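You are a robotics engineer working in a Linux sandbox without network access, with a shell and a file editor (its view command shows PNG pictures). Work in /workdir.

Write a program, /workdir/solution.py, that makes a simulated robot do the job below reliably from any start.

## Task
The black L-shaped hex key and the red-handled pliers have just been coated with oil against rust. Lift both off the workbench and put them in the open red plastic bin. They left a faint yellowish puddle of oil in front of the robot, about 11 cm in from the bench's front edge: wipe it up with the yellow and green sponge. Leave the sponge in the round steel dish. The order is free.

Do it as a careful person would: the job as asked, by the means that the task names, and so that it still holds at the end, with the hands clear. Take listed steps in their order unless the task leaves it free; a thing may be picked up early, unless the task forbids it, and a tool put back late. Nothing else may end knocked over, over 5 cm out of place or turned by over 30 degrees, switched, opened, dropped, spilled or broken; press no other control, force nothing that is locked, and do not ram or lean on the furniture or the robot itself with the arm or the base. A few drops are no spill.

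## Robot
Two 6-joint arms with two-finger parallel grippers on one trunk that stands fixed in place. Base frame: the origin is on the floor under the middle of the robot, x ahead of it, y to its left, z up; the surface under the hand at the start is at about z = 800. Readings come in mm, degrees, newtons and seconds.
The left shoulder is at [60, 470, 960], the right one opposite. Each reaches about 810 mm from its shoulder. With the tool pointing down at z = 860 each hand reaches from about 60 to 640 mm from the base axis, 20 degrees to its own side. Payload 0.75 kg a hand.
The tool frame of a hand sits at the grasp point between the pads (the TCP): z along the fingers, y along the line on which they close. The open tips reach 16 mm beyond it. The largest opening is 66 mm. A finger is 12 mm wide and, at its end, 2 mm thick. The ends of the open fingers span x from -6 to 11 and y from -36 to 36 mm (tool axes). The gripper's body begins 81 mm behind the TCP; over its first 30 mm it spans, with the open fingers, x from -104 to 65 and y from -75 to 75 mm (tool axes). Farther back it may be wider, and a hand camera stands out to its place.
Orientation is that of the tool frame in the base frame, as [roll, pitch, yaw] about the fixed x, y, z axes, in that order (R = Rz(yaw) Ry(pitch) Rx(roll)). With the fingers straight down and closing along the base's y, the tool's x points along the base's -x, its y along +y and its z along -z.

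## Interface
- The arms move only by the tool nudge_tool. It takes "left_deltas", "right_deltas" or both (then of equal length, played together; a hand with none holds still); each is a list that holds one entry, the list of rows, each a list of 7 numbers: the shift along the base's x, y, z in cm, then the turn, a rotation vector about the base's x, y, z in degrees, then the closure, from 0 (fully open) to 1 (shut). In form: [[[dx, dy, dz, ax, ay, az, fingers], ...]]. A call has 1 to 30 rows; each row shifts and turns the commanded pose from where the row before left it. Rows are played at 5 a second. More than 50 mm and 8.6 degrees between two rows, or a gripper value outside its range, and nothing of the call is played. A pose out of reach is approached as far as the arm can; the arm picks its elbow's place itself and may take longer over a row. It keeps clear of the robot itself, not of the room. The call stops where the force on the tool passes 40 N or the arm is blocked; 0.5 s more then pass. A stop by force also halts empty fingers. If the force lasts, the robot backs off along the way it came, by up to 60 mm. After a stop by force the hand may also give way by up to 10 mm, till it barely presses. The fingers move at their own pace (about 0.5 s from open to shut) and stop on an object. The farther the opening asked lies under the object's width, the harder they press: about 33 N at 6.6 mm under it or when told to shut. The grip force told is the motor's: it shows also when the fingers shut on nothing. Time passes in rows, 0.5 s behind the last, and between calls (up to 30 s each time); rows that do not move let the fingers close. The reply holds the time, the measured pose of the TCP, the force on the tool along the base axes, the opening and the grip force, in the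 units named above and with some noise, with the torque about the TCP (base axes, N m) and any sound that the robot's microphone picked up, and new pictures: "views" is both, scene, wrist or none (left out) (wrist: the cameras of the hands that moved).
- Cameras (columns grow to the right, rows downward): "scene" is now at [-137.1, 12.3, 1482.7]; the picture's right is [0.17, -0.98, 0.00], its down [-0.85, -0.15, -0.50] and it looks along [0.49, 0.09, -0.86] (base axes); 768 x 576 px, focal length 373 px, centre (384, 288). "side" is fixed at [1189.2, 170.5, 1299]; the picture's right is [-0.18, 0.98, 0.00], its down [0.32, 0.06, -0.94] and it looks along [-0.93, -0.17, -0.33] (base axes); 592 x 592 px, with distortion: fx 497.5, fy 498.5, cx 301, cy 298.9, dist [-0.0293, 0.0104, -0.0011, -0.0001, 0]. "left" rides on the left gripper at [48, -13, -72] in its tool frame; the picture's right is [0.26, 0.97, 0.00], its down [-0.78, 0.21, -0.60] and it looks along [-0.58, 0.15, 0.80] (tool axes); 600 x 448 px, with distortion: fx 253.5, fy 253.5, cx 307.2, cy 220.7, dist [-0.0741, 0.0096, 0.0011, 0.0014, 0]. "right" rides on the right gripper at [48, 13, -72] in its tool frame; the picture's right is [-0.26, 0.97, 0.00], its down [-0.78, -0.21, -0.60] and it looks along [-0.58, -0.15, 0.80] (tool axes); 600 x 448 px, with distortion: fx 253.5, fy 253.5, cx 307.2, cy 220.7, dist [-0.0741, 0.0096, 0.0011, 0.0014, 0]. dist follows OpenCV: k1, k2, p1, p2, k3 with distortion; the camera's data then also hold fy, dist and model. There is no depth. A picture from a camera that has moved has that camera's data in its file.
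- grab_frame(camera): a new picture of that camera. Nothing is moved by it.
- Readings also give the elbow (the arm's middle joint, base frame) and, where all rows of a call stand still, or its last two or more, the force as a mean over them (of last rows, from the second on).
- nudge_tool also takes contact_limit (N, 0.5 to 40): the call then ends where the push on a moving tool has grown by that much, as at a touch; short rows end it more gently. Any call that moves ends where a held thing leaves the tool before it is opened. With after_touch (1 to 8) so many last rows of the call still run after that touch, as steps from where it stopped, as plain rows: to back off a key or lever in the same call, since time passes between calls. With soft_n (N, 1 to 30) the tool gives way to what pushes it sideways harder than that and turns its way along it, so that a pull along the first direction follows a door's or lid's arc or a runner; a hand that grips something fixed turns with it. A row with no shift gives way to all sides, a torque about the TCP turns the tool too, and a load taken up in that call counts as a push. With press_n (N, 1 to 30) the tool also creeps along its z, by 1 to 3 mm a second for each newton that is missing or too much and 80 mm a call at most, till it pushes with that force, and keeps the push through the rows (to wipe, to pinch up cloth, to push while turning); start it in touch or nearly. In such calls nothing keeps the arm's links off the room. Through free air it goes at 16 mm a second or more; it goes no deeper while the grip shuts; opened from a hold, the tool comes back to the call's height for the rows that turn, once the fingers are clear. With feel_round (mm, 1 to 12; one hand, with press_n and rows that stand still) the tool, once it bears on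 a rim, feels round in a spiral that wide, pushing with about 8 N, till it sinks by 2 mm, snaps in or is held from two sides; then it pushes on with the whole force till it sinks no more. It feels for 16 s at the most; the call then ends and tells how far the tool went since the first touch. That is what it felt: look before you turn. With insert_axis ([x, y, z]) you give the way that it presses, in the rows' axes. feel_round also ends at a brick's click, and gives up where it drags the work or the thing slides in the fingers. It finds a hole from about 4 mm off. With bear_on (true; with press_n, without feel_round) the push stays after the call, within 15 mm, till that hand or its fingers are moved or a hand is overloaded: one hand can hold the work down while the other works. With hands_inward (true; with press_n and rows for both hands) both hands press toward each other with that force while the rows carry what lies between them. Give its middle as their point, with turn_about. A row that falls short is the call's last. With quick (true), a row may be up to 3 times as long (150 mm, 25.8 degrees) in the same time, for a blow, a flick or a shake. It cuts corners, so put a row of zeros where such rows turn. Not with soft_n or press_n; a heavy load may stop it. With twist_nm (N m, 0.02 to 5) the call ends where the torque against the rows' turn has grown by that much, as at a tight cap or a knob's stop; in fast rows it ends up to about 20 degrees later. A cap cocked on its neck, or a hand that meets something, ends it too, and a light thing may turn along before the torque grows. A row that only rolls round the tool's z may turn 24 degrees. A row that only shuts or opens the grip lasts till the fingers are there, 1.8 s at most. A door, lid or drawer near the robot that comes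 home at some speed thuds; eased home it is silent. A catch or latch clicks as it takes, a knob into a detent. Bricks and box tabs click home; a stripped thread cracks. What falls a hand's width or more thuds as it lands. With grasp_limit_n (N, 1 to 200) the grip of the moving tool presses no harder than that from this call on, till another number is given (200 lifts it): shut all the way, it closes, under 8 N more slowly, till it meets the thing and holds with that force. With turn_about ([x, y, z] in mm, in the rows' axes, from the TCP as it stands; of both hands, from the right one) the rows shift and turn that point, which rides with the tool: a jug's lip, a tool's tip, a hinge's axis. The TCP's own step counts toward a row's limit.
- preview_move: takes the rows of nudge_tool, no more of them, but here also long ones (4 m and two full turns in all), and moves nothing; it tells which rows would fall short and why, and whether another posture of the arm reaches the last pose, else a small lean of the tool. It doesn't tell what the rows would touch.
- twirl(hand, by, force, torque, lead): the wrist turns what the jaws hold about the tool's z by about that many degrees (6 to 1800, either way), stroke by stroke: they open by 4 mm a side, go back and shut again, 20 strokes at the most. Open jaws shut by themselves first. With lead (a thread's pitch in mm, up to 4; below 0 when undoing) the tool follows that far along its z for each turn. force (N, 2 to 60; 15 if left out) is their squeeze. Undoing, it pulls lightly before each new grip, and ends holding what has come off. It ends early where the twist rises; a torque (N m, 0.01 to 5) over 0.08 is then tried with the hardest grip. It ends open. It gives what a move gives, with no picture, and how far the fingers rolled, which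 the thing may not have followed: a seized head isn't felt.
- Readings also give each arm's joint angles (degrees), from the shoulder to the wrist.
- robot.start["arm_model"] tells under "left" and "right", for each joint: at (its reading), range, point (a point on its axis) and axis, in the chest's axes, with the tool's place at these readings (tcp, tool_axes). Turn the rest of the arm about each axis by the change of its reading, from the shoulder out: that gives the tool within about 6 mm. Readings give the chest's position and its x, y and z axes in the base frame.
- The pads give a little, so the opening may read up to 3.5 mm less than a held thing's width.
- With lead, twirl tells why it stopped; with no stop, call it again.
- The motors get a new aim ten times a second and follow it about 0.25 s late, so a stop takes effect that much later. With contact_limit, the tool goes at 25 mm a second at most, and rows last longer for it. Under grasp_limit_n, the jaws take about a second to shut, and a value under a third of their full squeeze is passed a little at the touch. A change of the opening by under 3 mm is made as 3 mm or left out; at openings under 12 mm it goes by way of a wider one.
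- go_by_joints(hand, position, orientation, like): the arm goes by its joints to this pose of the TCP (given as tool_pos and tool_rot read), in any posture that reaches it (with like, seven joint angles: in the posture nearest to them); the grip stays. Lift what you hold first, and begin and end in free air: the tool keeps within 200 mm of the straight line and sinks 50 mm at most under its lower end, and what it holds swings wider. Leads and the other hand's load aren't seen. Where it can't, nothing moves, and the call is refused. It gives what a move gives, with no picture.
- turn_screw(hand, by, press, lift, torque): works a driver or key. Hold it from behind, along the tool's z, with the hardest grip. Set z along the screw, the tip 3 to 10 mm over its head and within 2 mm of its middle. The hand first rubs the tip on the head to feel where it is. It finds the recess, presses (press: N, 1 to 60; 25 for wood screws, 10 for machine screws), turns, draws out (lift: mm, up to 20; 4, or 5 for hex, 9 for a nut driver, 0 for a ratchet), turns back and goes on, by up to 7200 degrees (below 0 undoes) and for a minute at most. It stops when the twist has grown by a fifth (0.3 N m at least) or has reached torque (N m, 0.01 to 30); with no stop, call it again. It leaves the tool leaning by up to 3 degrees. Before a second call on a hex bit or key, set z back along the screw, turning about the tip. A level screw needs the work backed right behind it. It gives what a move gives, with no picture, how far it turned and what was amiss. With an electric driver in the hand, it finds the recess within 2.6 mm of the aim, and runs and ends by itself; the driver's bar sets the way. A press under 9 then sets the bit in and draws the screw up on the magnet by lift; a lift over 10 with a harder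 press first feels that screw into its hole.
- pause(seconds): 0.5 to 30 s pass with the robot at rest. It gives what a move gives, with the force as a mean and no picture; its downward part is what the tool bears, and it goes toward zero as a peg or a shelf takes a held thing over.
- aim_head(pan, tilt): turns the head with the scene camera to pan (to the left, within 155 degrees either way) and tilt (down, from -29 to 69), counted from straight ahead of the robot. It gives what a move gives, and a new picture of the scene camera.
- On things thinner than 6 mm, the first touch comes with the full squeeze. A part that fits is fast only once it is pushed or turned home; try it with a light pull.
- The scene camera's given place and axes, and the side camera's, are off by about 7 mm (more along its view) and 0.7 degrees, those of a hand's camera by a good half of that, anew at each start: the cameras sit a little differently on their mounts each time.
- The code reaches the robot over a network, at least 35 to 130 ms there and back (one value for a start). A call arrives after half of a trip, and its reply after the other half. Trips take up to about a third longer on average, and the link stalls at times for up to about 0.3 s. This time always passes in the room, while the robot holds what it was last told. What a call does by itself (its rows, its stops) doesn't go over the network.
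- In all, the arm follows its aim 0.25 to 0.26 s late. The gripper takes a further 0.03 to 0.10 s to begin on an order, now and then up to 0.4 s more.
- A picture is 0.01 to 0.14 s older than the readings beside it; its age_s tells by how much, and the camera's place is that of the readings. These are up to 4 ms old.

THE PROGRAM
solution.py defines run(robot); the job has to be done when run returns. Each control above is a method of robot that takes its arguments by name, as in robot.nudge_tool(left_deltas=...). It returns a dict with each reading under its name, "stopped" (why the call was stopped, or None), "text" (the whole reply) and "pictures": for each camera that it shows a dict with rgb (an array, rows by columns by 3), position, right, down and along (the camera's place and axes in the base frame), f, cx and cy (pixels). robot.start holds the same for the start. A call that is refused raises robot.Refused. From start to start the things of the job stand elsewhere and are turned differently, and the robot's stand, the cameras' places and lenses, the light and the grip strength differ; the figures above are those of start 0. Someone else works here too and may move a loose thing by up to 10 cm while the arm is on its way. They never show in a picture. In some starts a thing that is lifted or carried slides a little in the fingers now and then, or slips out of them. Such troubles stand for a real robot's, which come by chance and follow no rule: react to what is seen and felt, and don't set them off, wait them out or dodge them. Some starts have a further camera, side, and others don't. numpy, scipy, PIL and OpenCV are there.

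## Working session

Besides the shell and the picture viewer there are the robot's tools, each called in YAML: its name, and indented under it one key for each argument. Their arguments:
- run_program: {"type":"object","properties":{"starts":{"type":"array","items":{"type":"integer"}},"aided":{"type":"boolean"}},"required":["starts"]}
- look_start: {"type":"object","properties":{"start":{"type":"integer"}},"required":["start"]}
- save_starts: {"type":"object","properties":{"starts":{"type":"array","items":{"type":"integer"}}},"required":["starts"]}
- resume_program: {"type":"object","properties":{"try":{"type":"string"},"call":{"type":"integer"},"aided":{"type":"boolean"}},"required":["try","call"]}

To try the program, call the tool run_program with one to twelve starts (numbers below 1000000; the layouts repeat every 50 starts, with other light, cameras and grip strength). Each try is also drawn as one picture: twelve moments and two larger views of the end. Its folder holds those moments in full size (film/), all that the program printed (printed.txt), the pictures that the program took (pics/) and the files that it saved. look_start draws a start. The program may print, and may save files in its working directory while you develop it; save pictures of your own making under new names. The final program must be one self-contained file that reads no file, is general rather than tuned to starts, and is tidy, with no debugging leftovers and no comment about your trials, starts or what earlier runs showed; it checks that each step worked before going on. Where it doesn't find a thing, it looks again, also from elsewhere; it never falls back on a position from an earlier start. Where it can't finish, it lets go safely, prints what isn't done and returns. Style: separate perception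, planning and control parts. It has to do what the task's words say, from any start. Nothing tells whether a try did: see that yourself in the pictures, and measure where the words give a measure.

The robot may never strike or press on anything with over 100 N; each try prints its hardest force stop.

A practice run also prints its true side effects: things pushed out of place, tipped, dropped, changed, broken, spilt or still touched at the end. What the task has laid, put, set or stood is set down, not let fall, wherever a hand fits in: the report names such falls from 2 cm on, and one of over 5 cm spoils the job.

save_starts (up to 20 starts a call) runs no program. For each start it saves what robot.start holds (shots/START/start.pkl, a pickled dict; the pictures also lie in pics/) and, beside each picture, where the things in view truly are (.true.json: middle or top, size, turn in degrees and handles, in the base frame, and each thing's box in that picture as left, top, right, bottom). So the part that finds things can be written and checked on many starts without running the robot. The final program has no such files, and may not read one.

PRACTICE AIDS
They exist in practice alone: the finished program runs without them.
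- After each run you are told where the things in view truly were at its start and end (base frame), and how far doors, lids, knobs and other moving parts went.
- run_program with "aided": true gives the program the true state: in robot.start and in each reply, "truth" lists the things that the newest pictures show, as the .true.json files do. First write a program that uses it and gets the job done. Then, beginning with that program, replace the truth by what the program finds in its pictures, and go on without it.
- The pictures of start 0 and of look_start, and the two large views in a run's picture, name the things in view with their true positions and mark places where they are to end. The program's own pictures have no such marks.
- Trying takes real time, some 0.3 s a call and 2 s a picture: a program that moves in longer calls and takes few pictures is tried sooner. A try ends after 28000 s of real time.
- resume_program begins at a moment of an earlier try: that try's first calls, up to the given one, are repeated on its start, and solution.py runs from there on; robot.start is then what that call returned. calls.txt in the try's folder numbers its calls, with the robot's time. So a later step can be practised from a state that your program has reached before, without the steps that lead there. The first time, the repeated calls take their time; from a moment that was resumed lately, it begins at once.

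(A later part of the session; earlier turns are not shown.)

```bash
cd /workdir && cat src/e_job.py
```

```text
# ======================================================================================
# The job
# ======================================================================================

class Worker:
    """Keeps track of the bench, and takes, carries and sets down things with the two hands."""

    def __init__(self, robot):
        self.link = Link(robot)
        self.hands = {arm: Hand(self.link, arm) for arm in (LEFT, RIGHT)}
        self.things = {}        # what is known to stand on the bench
        self.in_bin = set()
        self.ruled_out = []     # what the head camera took for a thing and a close look didn't
        self.reference = None
        self.edge, self.clutter = PLATFORM_EDGE, np.zeros(GROUND.shape, np.float32)

    # ---- looking ---------------------------------------------------------------------

    def holder(self, kind):
        return next((hand for hand in self.hands.values() if hand.grip and hand.grip.kind == kind), None)

    def terrain(self, without=None):
        return Terrain(self.edge, self.clutter, [thing for kind, thing in self.things.items() if kind != without])

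    def head_view(self):
        view = View(self.link.head_picture())
        for hand in self.hands.values():
            view.hide(hand.solids(), 8)
        return view

    def resting(self, view, thing):
        """The sponge lies higher in the dish than on the bench, which shifts it in a picture."""
        if thing.kind != SPONGE or DISH not in self.things:
            return thing
        floor = DISH_FLOOR * (self.things[DISH].distance(thing.xy) < -25)
        return thing if floor == thing.floor else refine(view, replace(thing, floor=floor))

    def survey(self):
        """Looks over the bench with the head camera; True if anything has moved."""
        view, before = self.head_view(), dict(self.things)
        for kind in (BIN, SPONGE, DISH, PLIERS, KEY):
            if kind in self.in_bin or self.holder(kind):
                continue
            known = self.things.pop(kind, None)
            thing = follow_up(view, kind, known)
            if thing and (thing is known or not any(
                    other.kind == kind and thing.shift_from(other) < 25 for other in self.ruled_out)):
                self.things[kind] = self.resting(view, thing)
                view.hide(self.things[kind].solids() if kind in (BIN, SPONGE) else [], 1)
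        if DISH not in self.things and SPONGE in self.things and sponge_in_dish(before):
            x, y = before[DISH].xy + self.things[SPONGE].xy - before[SPONGE].xy    # the sponge masks its shine
            self.things[DISH] = replace(before[DISH], x=x, y=y)
        return self.things != before

    def map_bench(self):
        """Takes the head picture that all later ones are compared with."""
        self.park_all()
        for pan, tilt in ((0, 50), (20, 55), (-20, 55), (0, 45)):
            self.link.call("aim_head", pan=pan, tilt=tilt)
            self.things.clear()
            self.survey()
            if BIN in self.things:
                break
        reference = self.head_view()
        for thing in self.things.values():
            reference.hide(thing.solids(), 3)
        self.edge = front_edge(reference)
        self.clutter, self.reference = map_clutter(reference, self.edge), reference

    def look(self, hand, into_bin=False):
        view = hand.look(self.reference)
        if BIN in self.things and not into_bin:
            view.hide(self.things[BIN].solids(), 4)
        return view

    def look_closely(self, hand, kind, tolerance):
        """Takes the thing's place from the hand's camera."""
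        view = self.look(hand)
        known = self.things.pop(kind)
        thing = track(view, known, known.xy, 120)
        if not thing:
            self.ruled_out.append(known)
            raise Setback(f"a close look didn't show the {kind.name}")
        self.things[kind] = thing = self.resting(view, thing)
        if thing.shift_from(known) > tolerance:
            raise Setback(f"a close look showed the {kind.name} elsewhere")
        return thing

    def look_into_bin(self, hand, kind):
        if shows_in_bin(self.look(hand, into_bin=True), kind, self.things[BIN]):
            self.in_bin.add(kind)

    def hand_over(self, spot):
        """Brings a hand's camera over the spot."""
        arm, pose = plan_viewpoint(spot)
        hand = self.hands[arm]
        if not hand.grip:
            hand.opening = MAX_OPENING
        self.travel(hand, pose, pose[2])
        return hand

    def step_back(self):
        self.park_all()
        self.survey()

    def search(self, kind):
        """Looks for a thing with the head, then with the hands' cameras from place to place."""
        self.step_back()
        for spot in search_spots(self.things.get(BIN)):
            if kind in self.things or kind in self.in_bin or kind is BIN:
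                break
            hand = self.hand_over(spot)
            if kind in (KEY, PLIERS) and BIN in self.things and self.things[BIN].distance(spot) < 0:
                self.look_into_bin(hand, kind)
                continue
            view = self.look(hand)
            if thing := find(view, kind, spot, 180):
                self.things[kind] = self.resting(view, thing)
        if kind not in self.things and kind not in self.in_bin:
            self.ruled_out.clear()
            raise Impasse(f"the {kind.name} can't be found")

    def locate(self, kind):
        if kind not in self.things:
            self.search(kind)
        return self.things.get(kind)

    def inspect_oil(self):
        self.step_back()
        return oil_film([self.head_view() for _ in range(2)], self.things.values())

    def inspect_oil_closely(self, spot):
        film = oil_film([self.look(self.hand_over(spot))], self.things.values())
        return film * (np.linalg.norm(OIL.points - spot, axis=-1) < 130)

    # ---- moving ----------------------------------------------------------------------

    def park(self, hand):
        """Out of the other arm's way and out of the head camera's."""
        spot = hand.arm.parking
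        if np.linalg.norm(hand.pose[:3] - spot[:3]) > 50:
            route = plan_route(hand.arm, hand.pose, spot, hand.points, self.terrain(), BENCH + 170)
            hand.lift(route[0][2])
            hand.move([at_level(pose, z) for pose, z in zip(route, np.linspace(route[0][2], spot[2], len(route)))][1:], 40)

    def park_all(self):
        for hand in self.hands.values():
            self.park(hand)

    def travel(self, hand, goal, least):
        """Goes to over the goal, no lower than the level least."""
        self.park(self.hands[hand.arm.other])
        route = plan_route(hand.arm, hand.pose, goal, hand.points, self.terrain(), least)
        hand.lift(route[0][2])
        hand.move(route[1:], 25 if hand.grip else 35)

    def hover(self, hand, goal, height):
        """Goes to over the goal and makes sure that nothing has moved meanwhile."""
        self.travel(hand, goal, goal[2] + height)
        if self.survey():
            raise Setback("something on the bench has moved")

    def close_in(self, plan):
        """Brings the open fingers to just over the thing, looking at it on the way; returns where it lies."""
        hand, grip, kind = self.hands[plan.arm], plan.grip, plan.grip.kind
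        hand.opening = MAX_OPENING
        self.hover(hand, grip.pose(self.things[kind]), 100)
        thing = self.look_closely(hand, kind, 14)
        hand.opening = grip.opening
        for height in (45, 16):
            hand.descend(grip.pose(thing), thing.top + height, 8)
            thing = self.look_closely(hand, kind, 10)
        return thing

    def take(self, plan):
        hand, grip, thing = self.hands[plan.arm], plan.grip, self.close_in(plan)
        goal = grip.pose(thing)
        if thing.kind == SPONGE and thing.kind is not SPONGE_ON_EDGE:
            self.straddle(hand, goal, thing.top)
        else:
            hand.descend(goal, thing.top + 5, 6, 1.5)
            hand.descend(goal, goal[2] - 3, 8)
        if abs(grip.roll) > 6 * DEG:    # the lower finger rises as it closes
            hand.open(grip.hold.widths[1] + 2)
            hand.sink(goal, goal[2] - 8)
        if not hand.take_hold(grip):
            self.let_go(hand, grip)
            raise Setback(f"the fingers missed the {thing.kind.name}")
        del self.things[thing.kind]
        hand.lift(goal[2] + 20)

    def straddle(self, hand, goal, top):
        """The sponge all but fills the open fingers, so they go in a little way and centre it first."""
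        goal = goal + np.r_[orientation(goal)[:, 1] * hand.aside, 0, 0, 0]
        hand.descend(goal, top + 5, 6, 1.2)
        hand.descend(goal, top - 7, 8)
        hand.open(MAX_OPENING - 8)
        hand.open(MAX_OPENING)
        for level in (hand.pose[2], goal[2]):
            hand.sink(hand.pose, level)
            if side := denting_finger(self.look(hand), hand.pose):
                hand.aside = np.clip(hand.aside + 1.3 * side, -4, 4)
                self.leave_sponge(hand)
                raise Setback("a finger landed on the sponge")

    def rise_freely(self, hand, floor):
        """Lifts the open hand in two steps; False as soon as the sponge shows to come along."""
        for height in (58, 85):
            hand.lift(BENCH + floor + height)
            if sponge_hangs(self.look(hand), hand.pose, floor):
                return False
        return True

    def leave_sponge(self, hand):
        """Takes the open hand off the sponge. If that is caught in it, it is pressed down and let go anew."""
        spot = hand.pose
        floor = DISH_FLOOR * (DISH in self.things and self.things[DISH].distance(spot) < 0)
        for _ in range(6):
            if self.rise_freely(hand, floor):
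                return
            hand.sink(spot, BENCH + floor + 2)
            hand.shut(FLAT_HOLD.force)
            hand.open_rising(MAX_OPENING)

    def let_go(self, hand, grip):
        if grip.kind == SPONGE:
            hand.open_rising(grip.hold.release)
            self.leave_sponge(hand)
        else:
            hand.open(grip.hold.release)

    def lower_load(self, hand, goal):
        """Brings the load to just over the goal."""
        self.hover(hand, goal, 45)
        self.look(hand)
        hand.descend(goal, goal[2] + 28, 8, 3)
        if self.survey():
            raise Setback("something on the bench has moved")

    def set_down(self, plan):
        """Lowers the load as far as it goes and lets go; returns where it should lie."""
        hand = self.hands[plan.arm]
        self.lower_load(hand, plan.pose)
        beyond = 0 if plan.grip.kind == SPONGE else 12
        hand.descend(plan.pose, plan.pose[2] - beyond, beyond + 14)
        thing = plan.grip.thing_at(hand.pose)
        self.let_go(hand, plan.grip)
        return thing

    def put_aside(self, hand):
        """Sets the load down on a free place nearby, to be taken anew."""
        kind = hand.grip.kind
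        plan = plan_rest(hand.arm, hand.grip, self.terrain(), hand.pose[:2])
        self.things[kind] = self.set_down(need(plan, f"there is no place for the {kind.name}"))

    def wipe(self, plan):
        hand, first = self.hands[plan.arm], plan.pose[0, 0]
        self.lower_load(hand, first)
        hand.descend(first, first[2] - 2, 14)
        stops = 0
        for start, end in [*plan.pose] * 3:
            for goal in (start, end, start):
                if stops < 6:
                    stops += hand.rub(goal)

    def withdraw(self):
        """Sets down whatever is still held and takes both hands clear."""
        for hand in self.hands.values():
            for _ in range(3):
                with suppress(Setback):
                    if hand.grip:
                        self.put_aside(hand)
                    self.park(hand)


def need(plan, complaint):
    if not plan:
        raise Impasse(complaint)
    return plan


def sponge_in_dish(things):
    return SPONGE in things and DISH in things and np.linalg.norm(things[SPONGE].xy - things[DISH].xy) < 28


class Job:
    def __init__(self, robot):
        self.worker = Worker(robot)
        self.drippers = []      # the tools where they first lay
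        self.puddle, self.strength = None, 0.0
        self.oil = None         # points that are still to be wiped
        self.wiped = False

    def persist(self, done, step, *arguments):
        """Repeats a step, each time from what is known by then, till it is done or hopeless."""
        patience = 24
        while not done() and patience > 0:
            patience -= 1
            try:
                step(*arguments)
            except Setback as setback:
                print(f"Looking again: {setback}.")
                if isinstance(setback, Impasse):
                    patience -= 8
                    with suppress(Setback):
                        self.worker.step_back()
        return done()

    # ---- the tools -------------------------------------------------------------------

    def stow(self, kind):
        worker = self.worker
        box, hand = worker.locate(BIN), worker.holder(kind)
        if not hand:
            if worker.locate(kind):
                plan = plan_stowing(worker.things[kind], box, worker.terrain(kind))
                worker.take(need(plan, f"the {kind.name} can't be reached"))
            return
        plan = hand.firm and plan_delivery(hand.arm, hand.grip, box, worker.terrain(), hand.pose[:2])
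        if not plan:
            worker.put_aside(hand)
        elif box.distance(plan.pose) > 0:
            worker.things[kind] = worker.set_down(plan)
        else:
            worker.set_down(plan)
            hand.lift(BENCH + 160)
            worker.look_into_bin(hand, kind)

    # ---- the oil and the sponge ------------------------------------------------------

    def find_oil(self):
        """Looks for the puddle with the head, then from close by."""
        puddle, strength = find_puddle(self.worker.inspect_oil(), self.drippers)
        for spot in [thing.xy for thing in self.drippers] + [OIL_MIDDLE]:
            if strength < FAINTEST_OIL:
                closer = find_puddle(self.worker.inspect_oil_closely(spot), self.drippers)
                puddle, strength = closer if closer[1] > 2 * FAINTEST_OIL else (puddle, strength)
        self.puddle, self.strength, self.oil = puddle, strength, OIL.points[widened(puddle, 8)]

    def check_oil(self):
        rest = oil_left(self.worker.inspect_oil(), self.puddle, self.strength)
        self.wiped = self.strength > FAINTEST_OIL and not rest.any()
        self.oil = OIL.points[widened(rest, 15)] if rest.any() else None

    def use_sponge(self):
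        worker = self.worker
        dish, hand = worker.locate(DISH), worker.holder(SPONGE)
        if not hand:
            plan = plan_sponging(worker.locate(SPONGE), self.oil, dish, worker.terrain(SPONGE))
            worker.take(need(plan, "the sponge can't be taken and used"))
        elif not hand.firm:
            worker.put_aside(hand)
        elif self.oil is not None:
            worker.wipe(need(plan_wipe(hand.arm, hand.grip, self.oil, worker.terrain()), "the oil can't be reached"))
            self.oil = None
        else:
            plan = need(plan_dish(hand.arm, hand.grip, dish, worker.terrain()), "the dish can't be reached")
            worker.things[SPONGE] = replace(worker.set_down(plan), floor=DISH_FLOOR)
            worker.look_closely(hand, SPONGE, np.inf)

    def sponge_done(self):
        return self.oil is None and sponge_in_dish(self.worker.things)

    def clean(self):
        """Wipes the puddle and puts the sponge in the dish, and again while any oil shows."""
        self.persist(lambda: self.puddle is not None, self.find_oil)
        for _ in range(4):
            if self.sponge_done() or not self.persist(self.sponge_done, self.use_sponge):
                break
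            with suppress(Setback):
                self.check_oil()
        self.oil = None
        self.persist(self.sponge_done, self.use_sponge)

    def carry_out(self):
        worker = self.worker
        if self.persist(lambda: worker.reference is not None, worker.map_bench):
            self.drippers = [worker.things[kind] for kind in (PLIERS, KEY) if kind in worker.things]
            for kind in (KEY, PLIERS, KEY):
                if not self.persist(lambda: kind in worker.in_bin, self.stow, kind):
                    worker.withdraw()
            self.clean()

    def undone(self):
        left = [f"the {kind.name} in the bin" for kind in (KEY, PLIERS) if kind not in self.worker.in_bin]
        left += ["the oil wiped up"] * (not self.wiped)
        return left + ["the sponge in the dish"] * (not sponge_in_dish(self.worker.things))


def run(robot):
    job = Job(robot)
    for stage in (job.carry_out, job.worker.withdraw):
        try:
            stage()
        except (ArithmeticError, AttributeError, LookupError, TypeError, ValueError, cv2.error) as fault:
            print(f"Stopped by a fault: {fault!r}.")
    undone = job.undone()
    print("Not done: " + ", ".join(undone) + "." if undone else "Done.")
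```

```bash
cd /workdir && cat src/c_planning.py
```

```text
# ======================================================================================
# Planning
# ======================================================================================

class Terrain:
    """The heights over the bench that a hand and its load have to clear."""

    def __init__(self, edge, clutter, things):
        self.edge, self.heights, self.wider = edge, clutter.copy(), {}
        for thing in things:
            low, high = (GROUND.index(thing.xy + way * thing.kind.radius).astype(int) for way in (-1, 1))
            window = tuple(slice(max(a, 0), b + 1) for a, b in zip(low, high))
            self.heights[window] += thing.heights(GROUND.points[window])

    def lowest(self, points, places, margin):
        """How low the fingertips can go at each place, with these points about them staying clear."""
        if margin not in self.wider:
            heights = cv2.dilate(self.heights, disc(margin / GROUND.step))
            self.wider[margin] = heights + (heights > 25) * np.float32(margin / 2)
        stride = (GROUND.shape[1], 1)
        cells = np.round(GROUND.index(places)).astype(int) @ stride
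        cells = cells[:, None] + np.round(points[:, :2] / GROUND.step).astype(int) @ stride
        return BENCH + (self.wider[margin].take(cells, mode="clip") - points[:, 2].astype(np.float32)).max(1)

    def from_edge(self, points, places):
        """How far in from the bench's front edge all the points lie, at each place."""
        return places[:, 0] + points[:, 0].min() - self.edge


@dataclass(frozen=True)
class Grip:
    """A way to hold a thing."""
    kind: Kind
    side: int
    hold: Hold
    turn: float
    lean: float        # about the line on which the fingers close
    roll: float
    opening: float

    def pose(self, thing):
        """The hand's pose that holds the thing so while it lies flat."""
        yaw = thing.yaw + self.turn
        corner = 5 * abs(np.sin(self.lean)) + self.opening / 2 * abs(np.sin(self.roll))
        height = thing.floor + max(self.hold.height, corner)
        return np.r_[thing.world(self.hold.point), BENCH + height, yaw, spin(yaw) @ (self.roll, self.lean)]

    def in_hand(self, local, height):
        """Points of the held thing in tool axes, measured from between the fingertips."""
        thing = Thing(self.kind, 0, 0, 0, self.side)
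        pose = self.pose(thing)
        return (at_height(thing.world(local), height) - pose[:3]) @ orientation(pose)

    @cached_property
    def load(self):
        return np.vstack([self.in_hand(self.kind.footprint, height) for height in (0, self.kind.height)])

    @cached_property
    def dangling(self):
        """About where the load's long end would hang if it swung between the fingers."""
        return corners((-30, 30), (-20, 20), (0.75 * np.abs(self.load[:, 0]).max(),))

    def points(self, arm, loaded):
        if not loaded:
            return hand_points(arm.sign, self.opening)
        return np.vstack([self.load, hand_points(arm.sign, self.hold.release)])

    def thing_at(self, pose):
        """Where the held thing lies if the hand lets go in this pose."""
        origin, ahead = self.in_hand([(0, 0), (1, 0)], 0) @ orientation(pose).T + pose[:3]
        return Thing(self.kind, *origin[:2], np.arctan2(*(ahead - origin)[1::-1]), self.side)


@dataclass(frozen=True)
class Plan:
    cost: float = np.inf
    pose: np.ndarray = None
    arm: Arm = None
    grip: Grip = None

    def __bool__(self):
        return bool(np.isfinite(self.cost))


def cheapest(plans):
    return min(plans, key=lambda plan: plan.cost, default=Plan())


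def best_place(costs, pose, places, arm, grip):
    best = np.argmin(costs)
    return Plan(costs[best], np.r_[places[best], pose[2:]], arm, grip)


def strain(arm, pose, places):
    """The cost of stretching the arm and rolling the wrist to take this pose at each place."""
    wrist = arm.wrist(at_height(places, pose[2] - BENCH), orientation(pose))
    stretch = np.linalg.norm(wrist, axis=1)
    roll = np.abs(wrap(pose[3] - np.arctan2(wrist[:, 1], wrist[:, 0])))
    cost = 4 * ramp(stretch, REACH - 60, REACH) ** 2 + 8 * ramp(stretch, EASY_REACH, REACH)
    cost += ramp(roll, 110 * DEG, WRIST_ROLL)
    return np.where((stretch <= REACH) & (stretch > 200) & (roll <= WRIST_ROLL), cost, np.inf)


def crowding(pose, places, points, terrain):
    """The cost of coming close to other things in this pose at each place."""
    cost, close, points = np.zeros(len(places)), np.arange(len(places)), points @ orientation(pose).T
    for margin, price in ((24, 0.5), (14, 1.5), (8, 4), (4, np.inf)):
        if len(close):
            close = close[terrain.lowest(points, places[close], margin) > pose[2] + 1.5]
            cost[close] += price
    return cost


def effort(arm, pose, places, points, terrain):
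    cost = strain(arm, pose, places)
    reached = np.isfinite(cost)
    cost[reached] += crowding(pose, places[reached], points, terrain)
    return cost


def skew(arm, pose, places):
    """The cost of a sponge that doesn't point at the shoulder: along that line the arm drags and swerves."""
    x, y = (places - arm.shoulder[:2]).T
    return 3 * np.sin(pose[3] - np.arctan2(y, x)) ** 2


def grips(thing):
    """The ways to hold a thing, each with the cost of its awkwardness; the easiest come first."""
    ways = []
    for hold in (hold for hold in thing.kind.holds if thing.spread <= hold.most_spread):
        rolls = [(0, 0)] + [(way * roll, cost) for roll, cost in hold.rolls for way in (-1, 1)]
        for (opening, narrow), (roll, uneven), half, lean in product(hold.openings, rolls, (0, np.pi), range(-40, 41, 8)):
            grip = Grip(thing.kind, thing.side, hold, hold.direction + half, lean * DEG, roll * DEG, opening)
            ways.append((hold.cost + narrow + uneven + (lean / 18) ** 2, grip))
    return sorted(ways, key=lambda way: way[0])


def plan_picks(arm, thing, terrain, count):
    """The best few ways, all unlike each other, for this arm to take the thing."""
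    best = defaultdict(Plan)
    for cost, grip in grips(thing):
        manner = (grip.turn, grip.lean)
        if cost < best[manner].cost:
            pose = grip.pose(thing)
            cost += effort(arm, pose, pose[None, :2], grip.points(arm, False), terrain)[0]
            best[manner] = cheapest([best[manner], Plan(cost, pose, arm, grip)])
    return sorted(filter(None, best.values()), key=lambda plan: plan.cost)[:count]


def plan_drop(arm, grip, box, terrain):
    """Where in the bin to let go of a tool: as low as the hand can get, and with one end on the floor."""
    places = box.world(Grid((0, 0), (48, 36), 6).points.reshape(-1, 2))
    hand, floor, plans = hand_points(arm.sign, grip.hold.release), BENCH + BIN_FLOOR, []
    hand = hand[hand[:, 2] > -160]
    for turn, lean, roll in product(range(0, 360, 15), (0, -10, 10, -20, 20), (0, -8, 8)):
        yaw = box.yaw + turn * DEG
        pose = np.r_[box.xy, BENCH + 70, yaw, spin(yaw) @ (roll * DEG, lean * DEG)]
        tool = orientation(pose)
        load, points = grip.load @ tool.T, hand @ tool.T
        cost = strain(arm, pose, places) + (lean / 20) ** 2 + (roll / 8) ** 2
        fit = np.isfinite(cost)
        fit[fit] = terrain.lowest(load, places[fit], 8) < BENCH + 70
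        if fit.any():
            bare, loaded = (np.array([terrain.lowest(part, places[fit], margin) for margin in (4, 8, 14)])
                            for part in (points, load))
            levels, low, high = np.maximum(bare, loaded), load[:, 2].min(), load[:, 2].max()
            falls = levels + (low + high - grip.kind.height) / 2 - floor
            gap = np.maximum(np.maximum(bare[1], levels[0]) + low - floor, 0) * ramp(falls[0], 8, 24)
            cost = cost[fit] + (0.15, 0.1, 0.05) @ np.clip(falls, 12, 90) + 0.3 * gap + 4 * ramp(falls[0], 33, 43)
            cost[falls[0] > 43] = np.inf
            plans.append(best_place(cost, at_level(pose, levels[0, cost.argmin()]), places[fit], arm, grip))
    return cheapest(plans)


def plan_rest(arm, grip, terrain, near, receiver=None):
    """A free place on the bench to set a thing down, where the receiving arm can take it well."""
    shifts = Grid((380, 0), (160, 400), 20).points.reshape(-1, 2)
    takers = [(cost, way) for cost, way in grips(Thing(grip.kind, 0, 0, 0, grip.side))
              if cost < 2 and receiver]
    plans = []
    for yaw in np.arange(0, 2 * np.pi, 15 * DEG):
        thing = Thing(grip.kind, 0, 0, yaw, grip.side)
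        pose = grip.pose(thing)
        places = shifts + pose[:2]
        cost = effort(arm, pose, places, grip.points(arm, True), terrain) + np.linalg.norm(places - near, axis=1) / 300
        cost += skew(arm, pose, places) * (grip.kind == SPONGE)
        inset = terrain.from_edge(grip.load @ orientation(pose).T, places)
        cost += np.where(inset > 5, 2 * ramp(inset, 40, 5), np.inf)
        fit = np.isfinite(cost)
        if fit.any() and receiver:
            cost[fit] += np.min([extra + effort(receiver, way.pose(thing), shifts[fit] + way.pose(thing)[:2],
                                                way.points(receiver, False), terrain) for extra, way in takers], axis=0)
        plans.append(best_place(cost, pose, places, arm, grip))
    return cheapest(plans)


def plan_delivery(arm, grip, box, terrain, near):
    """Into the bin or, if this arm can't do that well, to where the other arm can take over."""
    drop = plan_drop(arm, grip, box, terrain)
    if box.y * arm.sign > 0:
        return drop
    relay = plan_rest(arm, grip, terrain, near, arm.other)
    return cheapest([drop, replace(relay, cost=relay.cost + 18)])


def plan_stowing(tool, box, terrain):
    """The way to take a tool that gets it into the bin best."""
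    return cheapest(replace(pick, cost=pick.cost + plan_delivery(arm, pick.grip, box, terrain, tool.xy).cost)
                    for arm in (LEFT, RIGHT) for pick in plan_picks(arm, tool, terrain, 9))


def plan_dish(arm, grip, dish, terrain):
    plans, points = [], hand_points(arm.sign, grip.hold.release)
    for yaw in np.arange(0, 2 * np.pi, 15 * DEG):
        pose = grip.pose(Thing(grip.kind, dish.x, dish.y, yaw, floor=DISH_FLOOR))
        place = pose[None, :2]
        plans.append(best_place(effort(arm, pose, place, points, terrain) + skew(arm, pose, place), pose, place, arm, grip))
    return cheapest(plans)


def longest_run(allowed):
    """The indices of the longest unbroken stretch of allowed places."""
    runs = np.split(np.arange(len(allowed)), np.flatnonzero(np.diff(allowed)) + 1)
    return max((run[allowed[run]] for run in runs), key=len)


def plan_wipe(arm, grip, oil, terrain):
    """Broadside strokes to and fro over the oily points; the plan's pose is the row of their ends."""
    plans, step, sinking = [], 8.0, 6.0
    points = np.vstack([grip.load, hand_points(arm.sign, grip.hold.widths[1]) + (0, 0, sinking)])
    for yaw in np.arange(0, 2 * np.pi, 15 * DEG):
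        sponge = Thing(grip.kind, *oil.mean(0), yaw)
        pose, local = grip.pose(sponge), sponge.local(oil)
        (left, near), (right, far) = local.min(0), local.max(0)
        inset = min(25, (right - left) / 2)
        lanes = []
        for lane in sorted(span(left + inset, right - inset, 40), key=abs):
            stops = np.array([(lane, y) for y in span(near - 20, far + 20, step)])
            places = sponge.world(stops + grip.hold.point)
            costs = strain(arm, pose, places) + skew(arm, pose, places)
            costs[terrain.from_edge(grip.load @ orientation(pose).T, places) < -10] = np.inf
            lanes.append((stops, places, costs, crowding(pose, places, points, terrain)))
        for most_crowded in (0, 0.5, 2):
            ends, cost, rubbed = [], 0.0, np.zeros(len(oil))
            for stops, places, costs, crowded in lanes:
                run = longest_run(np.isfinite(costs) & (crowded <= most_crowded))
                if len(run) > 3:
                    ends.append([np.r_[places[i], pose[2:]] for i in (run[0], run[-1])])
                    cost += costs[run].mean()
                    rubbed += step * (grip.kind.outline(local[:, None] - stops[run]) < -5).sum(1)
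            if ends:
                cost = cost / len(ends) + 2 * most_crowded + 60 * (1 - ramp(rubbed, 0, 30).mean())
                plans.append(Plan(cost, np.array(ends), arm, grip))
    return cheapest(plans)


def plan_sponging(sponge, oil, dish, terrain):
    """The way to take the sponge that serves best for the wiping, if any is due, and for the dish."""
    plans = []
    for arm in (LEFT, RIGHT):
        for pick in plan_picks(arm, sponge, terrain, 18):
            cost = pick.cost + plan_dish(arm, pick.grip, dish, terrain).cost
            if oil is not None and np.isfinite(cost):
                cost += plan_wipe(arm, pick.grip, oil, terrain).cost
            plans.append(replace(pick, cost=cost))
    return cheapest(plans)


def search_spots(box):
    """Places to look at from close by: in the bin, behind it, and then all over the bench."""
    by_bin = [box.xy, box.xy * (1 + 170 / np.linalg.norm(box.xy))] if box else []
    return by_bin + list(np.array([(500, 100), (480, -130), (330, -100), (500, -380), (300, -380), (330, 520)], float))


def plan_viewpoint(spot):
    """The nearer arm, and a pose from which its camera looks down on the spot."""
    arm = LEFT if spot[1] > 0 else RIGHT
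    outward = (spot - arm.shoulder[:2]) / np.linalg.norm(spot - arm.shoulder[:2])
    return arm, np.r_[spot - 50 * outward, BENCH + 190, np.arctan2(outward[1], outward[0]), 0, 0]


def plan_route(arm, start, goal, points, terrain, least):
    """Up, across at a level that clears everything on the way, and to over the goal."""
    start, goal = arm.unwound(start), arm.unwound(goal)
    count = int(max(np.linalg.norm(goal[:2] - start[:2]) / 25, np.abs(goal[3:] - start[3:]).max() / (10 * DEG))) + 2
    line, level = np.linspace(start, goal, count), least
    for _ in range(2):
        route = [arm.within_reach(at_level(pose, level)) for pose in line]
        level = max(least, 22 + max(terrain.lowest(points @ orientation(p).T, p[None, :2], 24)[0] for p in route))
    levels = np.maximum(level, np.linspace(start[2], level, count))
    return [arm.within_reach(at_level(pose, z)) for pose, z in zip(line, levels)]
```

```bash
cd /workdir && cat src/d_control.py; cat src/z_dev.py
```

```text
# ======================================================================================
# Control
# ======================================================================================

class Setback(Exception):
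    """A step didn't work; the job looks again and goes on from what it finds."""


class Impasse(Setback):
    """A setback that another try is unlikely to get over."""


class Link:
    """The robot and its newest readings."""

    def __init__(self, robot):
        self.robot, self.reply = robot, robot.start

    def call(self, control, **arguments):
        try:
            self.reply = getattr(self.robot, control)(**arguments)
        except self.robot.Refused as refusal:
            raise Setback(f"the robot refused a call: {refusal}") from refusal
        return self.reply

    def head_picture(self):
        return self.robot.grab_frame(camera="scene")["pictures"]["scene"]


class Hand:
    """A hand, moved in the working frame: its readings are corrected by what its camera sees."""

    SLACK = 16.0     # of a lift is lost to the joints' friction
    FRICTION = 6.0   # N that a hand reads as upward push while it sinks through free air
    STIFFNESS = 0.5  # N more push for each mm that the command lies deeper

    def __init__(self, link, arm):
        self.link, self.arm = link, arm
        self.shift, self.twist = np.zeros(3), np.eye(3)
        self.camera_offsets = []
        self.aside = 0.6 * arm.sign    # along the tool's y, from where the camera sees the sponge to where it is
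        self.opening = MAX_OPENING
        self.stopped = None
        self.grip = None
        self.firm = None    # width of the grip, for as long as it can be trusted

    def reading(self, name):
        return np.array(self.link.reply[f"{self.arm.name}_{name}"], float)

    def _as_read(self):
        tool = Rotation.from_euler("xyz", self.reading("tool_rot"), degrees=True).as_matrix()
        return self.reading("tool_pos"), tool

    @property
    def pose(self):
        tcp, tool = self._as_read()
        return self.arm.unwound(as_pose(tcp + tool @ TIP + self.shift, self.twist @ tool))

    @property
    def points(self):
        if not self.grip:
            return hand_points(self.arm.sign, self.opening)
        return np.vstack([self.grip.points(self.arm, True), self.grip.dangling])

    def _near_parts(self):
        parts = [part - TIP for part in finger_parts(self.reading("width"))]
        return parts + [self.grip.load] if self.grip else parts

    def solids(self):
        """The arm, the hand and its load as convex point sets."""
        pose = self.pose
        tool, joint = orientation(pose), corners(*[(-35, 35)] * 3)
        parts = self._near_parts() + [part - TIP for part in body_parts(self.arm.sign)]
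        ends = (self.arm.shoulder, self.arm.shoulder + self.arm.wrist(pose[:3], tool))
        links = [np.vstack([joint + self.reading("elbow"), joint + end]) for end in ends]
        return [part @ tool.T + pose[:3] for part in parts] + links

    def _send(self, rows, **options):
        closure = float(1 - self.opening / MAX_OPENING)
        deltas = [[[*map(float, row), closure] for row in rows]]
        return self.link.call("nudge_tool", **{f"{self.arm.name}_deltas": deltas}, **options)["stopped"]

    def _check_grip(self):
        """Fingers that have lost their load close; those that were only loose for a moment don't."""
        def changed():
            return self.firm and abs(self.reading("width") - self.firm) > self.grip.hold.give

        if changed() or self.reading("gripper_force") < 1.5 or self.link.reply["stopped"]:
            self._send(np.zeros((6, 6)))
        name = self.grip.kind.name
        if self.reading("width") < 3.5:
            self.grip = self.firm = None
            raise Setback(f"the {name} slipped out of the fingers")
        if changed():
            self.firm = None
            raise Setback(f"the {name} slid in the fingers")

    def _play(self, rows, **options):
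        """False if the robot stopped before the last row."""
        self.stopped = next(filter(None, (self._send(rows[i:i + 30], **options) for i in range(0, len(rows), 30))), None)
        if self.grip:
            self._check_grip()
        return not self.stopped

    def follow(self, poses, pace=25.0, **options):
        """Moves through the poses at pace mm a row; False if the robot stopped on the way."""
        chain = [self.pose]
        for pose in map(self.arm.unwound, poses):
            way = pose - chain[-1]
            count = max(np.linalg.norm(way[:3]) / pace, np.linalg.norm(way[3:]) / (min(pace, 25) * 0.3 * DEG))
            chain += list(np.linspace(chain[-1], pose, int(count) + 2)[1:])
        tools = [self.twist.T @ orientation(pose) for pose in chain]
        tcps = [pose[:3] - tool @ TIP for pose, tool in zip(chain, tools)]
        turns = [Rotation.from_matrix(b @ a.T).as_rotvec(degrees=True) for a, b in zip(tools, tools[1:])]
        return self._play(np.hstack([np.diff(tcps, axis=0) / 10, turns]), **options)

    def move(self, poses, pace=25.0, **options):
        if not self.follow(poses, pace, **options):
            raise Setback(f"the {self.arm.name} arm was stopped: {self.stopped}")

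    def lift(self, level):
        """Straight up; near the bench in short steps, since the hand swerves as its joints come loose."""
        spot = self.pose
        for _ in range(15):
            if self.pose[2] < min(level - 5, BENCH + 60):
                self.follow([at_level(spot, self.pose[2] + np.clip((level - self.pose[2]) / 2, 7, 12))], 8)
        for _ in range(3):
            if self.pose[2] < level - 5:
                self.move([self.arm.within_reach(at_level(spot, level + self.SLACK))], 20)

    def sink(self, goal, level, tolerance=np.inf):
        """Down over the goal in short steps, each taking out the error that is left.

        Ends at the level, within tolerance of the goal's line, or resting lightly on what bears the hand."""
        unmet = 0.0
        for _ in range(40):
            before = self.pose[2]
            if before < level + 1.5 and np.linalg.norm(self.pose[:2] - goal[:2]) < tolerance or before < level - 4:
                return
            step = np.clip(before - level + 1, 0.5, 15 if before > level + 35 else 8)
            self.move([self.arm.within_reach(at_level(goal, before - step))], step / 2 + 0.5)
            gained, push = before - self.pose[2], self.reading("ft_force")[2] - self.FRICTION
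            unmet = (gained < 0.7 * step) * unmet + step - gained
            if push > 4.5:
                self.move([at_level(self.pose, self.pose[2] + np.clip((push - 3) / self.STIFFNESS, 0, unmet))], 8)
                return

    def descend(self, goal, level, allowance, tolerance=np.inf):
        """Sinks to the level, or to a touch no more than allowance above it; a loose load may touch sooner."""
        self.sink(goal, level, tolerance)
        if self.pose[2] > level + allowance and (self.firm or not self.grip):
            self.firm = None
            raise Setback(f"the {self.arm.name} hand met something on its way down")

    def rub(self, goal):
        """Presses the load on the bench and slides it to the goal; returns how often the robot stopped.

        Friction leaves the first stroke short, so a second one makes up the rest."""
        stops = 0
        for _ in range(2):
            if np.linalg.norm(self.pose[:2] - goal[:2]) > 6:
                stops += not self.follow([at_level(goal, self.pose[2])], 15, press_n=2, insert_axis=[0, 0, -1])
        return stops

    def shut(self, force):
        """Returns the width at which the fingers come to rest."""
        self.opening = 0.0
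        for _ in range(2):
            self._play(np.zeros((4, 6)), grasp_limit_n=force)
        return float(self.reading("width"))

    def take_hold(self, grip):
        width = self.shut(grip.hold.force)
        if grip.hold.widths[0] < width < grip.hold.widths[1]:
            self.grip, self.firm = grip, width
        return bool(self.grip)

    def open(self, opening):
        self.opening, self.grip, self.firm = opening, None, None
        self._play(np.zeros((4, 6)), grasp_limit_n=FULL_FORCE)

    def open_rising(self, opening):
        """Opens once the hand has begun to rise, so that its first swerve is over."""
        self.grip = None
        self.lift(self.pose[2] + 10)
        self.open(opening)

    def look(self, reference):
        """The hand camera's view in the working frame; it also renews the correction of the readings."""
        self._play(np.zeros((1, 6)), views="wrist")
        view = View(self.link.reply["pictures"][self.arm.name], reference.wood_tone)
        tcp, tool = self._as_read()
        if len(self.camera_offsets) < 5 and not self.grip and self.reading("width") > MAX_OPENING - 1:
            offset, contrast = camera_offset(view, tcp, tool, self.arm.sign)
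            if contrast > 0.55:
                self.camera_offsets.append(offset)
        if self.camera_offsets:
            view.position = view.position + tool @ np.median(self.camera_offsets, axis=0)
        tip, axes = tcp + tool @ TIP, view.axes
        lever = view.position - tip
        view.hide([part @ tool.T + tip for part in self._near_parts()], 6)
        view.position, view.axes = tip + self.shift + self.twist @ lever, self.twist @ axes
        register(view, reference, 10, 4 * DEG)
        self.twist = view.axes @ axes.T
        self.shift = view.position - self.twist @ lever - tip
        return view


# ---------------------------------------------------------------- development only
import time as _time, traceback as _tb, builtins as _b
np.set_printoptions(precision=1, suppress=True, linewidth=220)
_out = open("log.txt", "w")
def _log(*a): _b.print(*a, file=_out, flush=True)
def print(*a): _b.print(f"[#{_n[0]}]", *a); _log("!!", *a)
def _fp(p): return f"{np.asarray(p)[:3]} {np.asarray(p)[3:] / DEG}"
def _ft(t): return "None" if t is None else f"{t.kind.name}{[k is t.kind for k in SPONGE_POSTURES].index(True) if t.kind == SPONGE else ""}({t.x:.1f},{t.y:.1f},{t.yaw / DEG:.1f},{t.side}{" s%.0f" % (t.spread / DEG) if t.spread else ""} m{t.match:.2f} v{t.visible:.2f})"
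def _fg(g): return f"{g.kind.name} at {g.hold.point} turn {g.turn / DEG:.0f} lean {g.lean / DEG:.0f} roll {g.roll / DEG:.0f} open {g.opening}"
def _wrap(owner, name, after):
    inner = getattr(owner, name) if not isinstance(owner, dict) else owner[name]
    def outer(*a, **k):
        t = _time.process_time()
        r = inner(*a, **k)
        after(r, _time.process_time() - t, *a, **k)
        return r
    owner.__setitem__(name, outer) if isinstance(owner, dict) else setattr(owner, name, outer)
def _before(owner, name, before):
    inner = getattr(owner, name)
    def outer(*a, **k):
        before(*a, **k)
        return inner(*a, **k)
    setattr(owner, name, outer)
_n = [0]
def _call(r, dt, link, control, **k):
    _n[0] += 1
    h = "left" if "left_deltas" in k else "right"
    extra = {a: b for a, b in k.items() if "deltas" not in a}
    if control == "nudge_tool":
        rows = np.array(k[h + "_deltas"][0])
        _log(f"    #{_n[0]} t{r['t']:.0f} {h} {len(rows)} rows {rows[:, :3].sum(0) * 10} {extra or ''} -> w {r[h + '_width']} g {r[h + '_gripper_force']} F {r[h + '_ft_force']}", ("STOP " + r["stopped"][:110]) if r["stopped"] else "",
              "".join(" | " + l for l in r["text"].splitlines() if "sound" in l.lower() or "hear" in l.lower()))
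    if "truth" in r and r.get("pictures"):
        _log("      truth", "; ".join(f"{t['name'][-6:]} {np.array(t['centre'])} y{t.get('yaw')} t{t.get('tilt')}" for t in r["truth"] if t["name"] in ("hex key", "pliers", "sponge", "parts bin", "steel parts dish")))
_wrap(Link, "call", _call)
_wrap(Link, "head_picture", lambda r, dt, link: _n.__setitem__(0, _n[0] + 1))
_wrap(Hand, "follow", lambda r, dt, h, poses, *a, **k: _log(f"      goal {_fp(h.arm.unwound(poses[-1]))} err {_fp(h.pose - h.arm.unwound(poses[-1]))}"))
_ok = [None]
_wrap(globals(), "register", lambda r, *a: _ok.__setitem__(0, r))
_wrap(Hand, "look", lambda r, dt, h, ref: _log(f"  look {h.arm.name} ok={_ok[0]} shift {h.shift} twist {Rotation.from_matrix(h.twist).as_rotvec(degrees=True)} pose {_fp(h.pose)} offs {h.camera_offsets[-1:]}"))
_wrap(Worker, "survey", lambda r, dt, j: _log(f"  survey #{_n[0]} moved={r}", " ".join(_ft(t) for t in j.things.values()) if r else ""))
_wrap(globals(), "track", lambda r, dt, v, t, *a: _log(f"  track {_ft(t)} -> {_ft(r)}"))
_wrap(globals(), "shows_in_bin", lambda r, dt, v, k, b: _log(f"  in bin {k.name} {r} {_ft(find_flat(v, PLIERS_ON_RED if k is PLIERS else k, b.xy, 90, BIN_FLOOR + 2))}"))
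_wrap(globals(), "find_puddle", lambda r, dt, *a: _log(f"  puddle {OIL.points[r[0]].mean(0)} area {r[0].sum() * 4} strength {r[1]:.3f}"))
_wrap(globals(), "sponge_hangs", lambda r, dt, v, p, fl: _log(f"  hangs {r} #{_n[0]} z {p[2]:.0f} area", v.from_above(broad_patches(v.colours["green"] + v.colours["yellow"]), Grid(p, 110, 1.0), fl + 32).sum()))
_wrap(globals(), "denting_finger", lambda r, dt, v, p: _log(f"  dent {r} #{_n[0]}"))
_before(Hand, "open_rising", lambda h, o: _log(f"  RELEASE sponge from z {h.pose[2]:.1f}"))
_wrap(globals(), "oil_left", lambda r, dt, film, p, s: _log(f"  oil left {r.sum() * 4} mm2; film max {film[p].max():.3f} mean {film[p].mean():.3f} of {s:.3f}"))
_k = [0]
def _film(r, dt, *a):
    _k[0] += 1
    im = cv2.cvtColor(np.clip(r / 0.08 * 255, 0, 255).astype(np.uint8), cv2.COLOR_GRAY2BGR)
    cv2.imwrite(f"oil{_k[0]}.png", im[::-1, ::-1])
_wrap(globals(), "oil_film", _film)
_wrap(globals(), "map_clutter", lambda r, dt, v, e: (cv2.imwrite("ground.png", np.clip(r, 0, 255).astype(np.uint8)[::-1, ::-1]), _log(f"  edge {e}")))
def _held(v, dt, h, ref):
    if h.grip:
        im = v.rgb[..., ::-1].copy(); p = h.pose
        n = len(h.grip.load) // 2
        for x, y in v.project((h.grip.load[:n] + h.grip.load[n:]) / 2 @ orientation(p).T + p[:3]): cv2.circle(im, (int(x), int(y)), 2, (0, 255, 255), -1)
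        cv2.imwrite(f"held{_n[0]:03d}.png", im)
_wrap(Hand, "look", _held)
_before(Hand, "open", lambda h, o: h.grip and _log(f"  RELEASE {h.grip.kind.name} z {h.pose[2]:.1f} load low {(h.grip.load @ orientation(h.pose).T)[:, 2].min() + h.pose[2]:.0f} high {(h.grip.load @ orientation(h.pose).T)[:, 2].max() + h.pose[2]:.0f}"))
_before(Worker, "take", lambda w, plan: _log(f"TAKE {plan.arm.name} {_fg(plan.grip)} cost {plan.cost:.1f} {_fp(plan.pose)}"))
_before(Worker, "set_down", lambda w, plan, *a: _log(f"PUT {plan.arm.name} {plan.grip.kind.name} cost {plan.cost:.1f} {_fp(plan.pose)}"))
_before(Worker, "wipe", lambda w, plan: _log(f"WIPE {plan.arm.name} cost {plan.cost:.1f} {_fp(plan.pose[0, 0])} {plan.pose[..., :2].round().tolist()}"))
_before(Worker, "search", lambda w, kind: _log(f"SEARCH {kind.name}"))
_carry = Job.carry_out
def _carry_out(job):
    try:
        _carry(job)
    except Exception:
        print(_tb.format_exc()); raise
Job.carry_out = _carry_out
```

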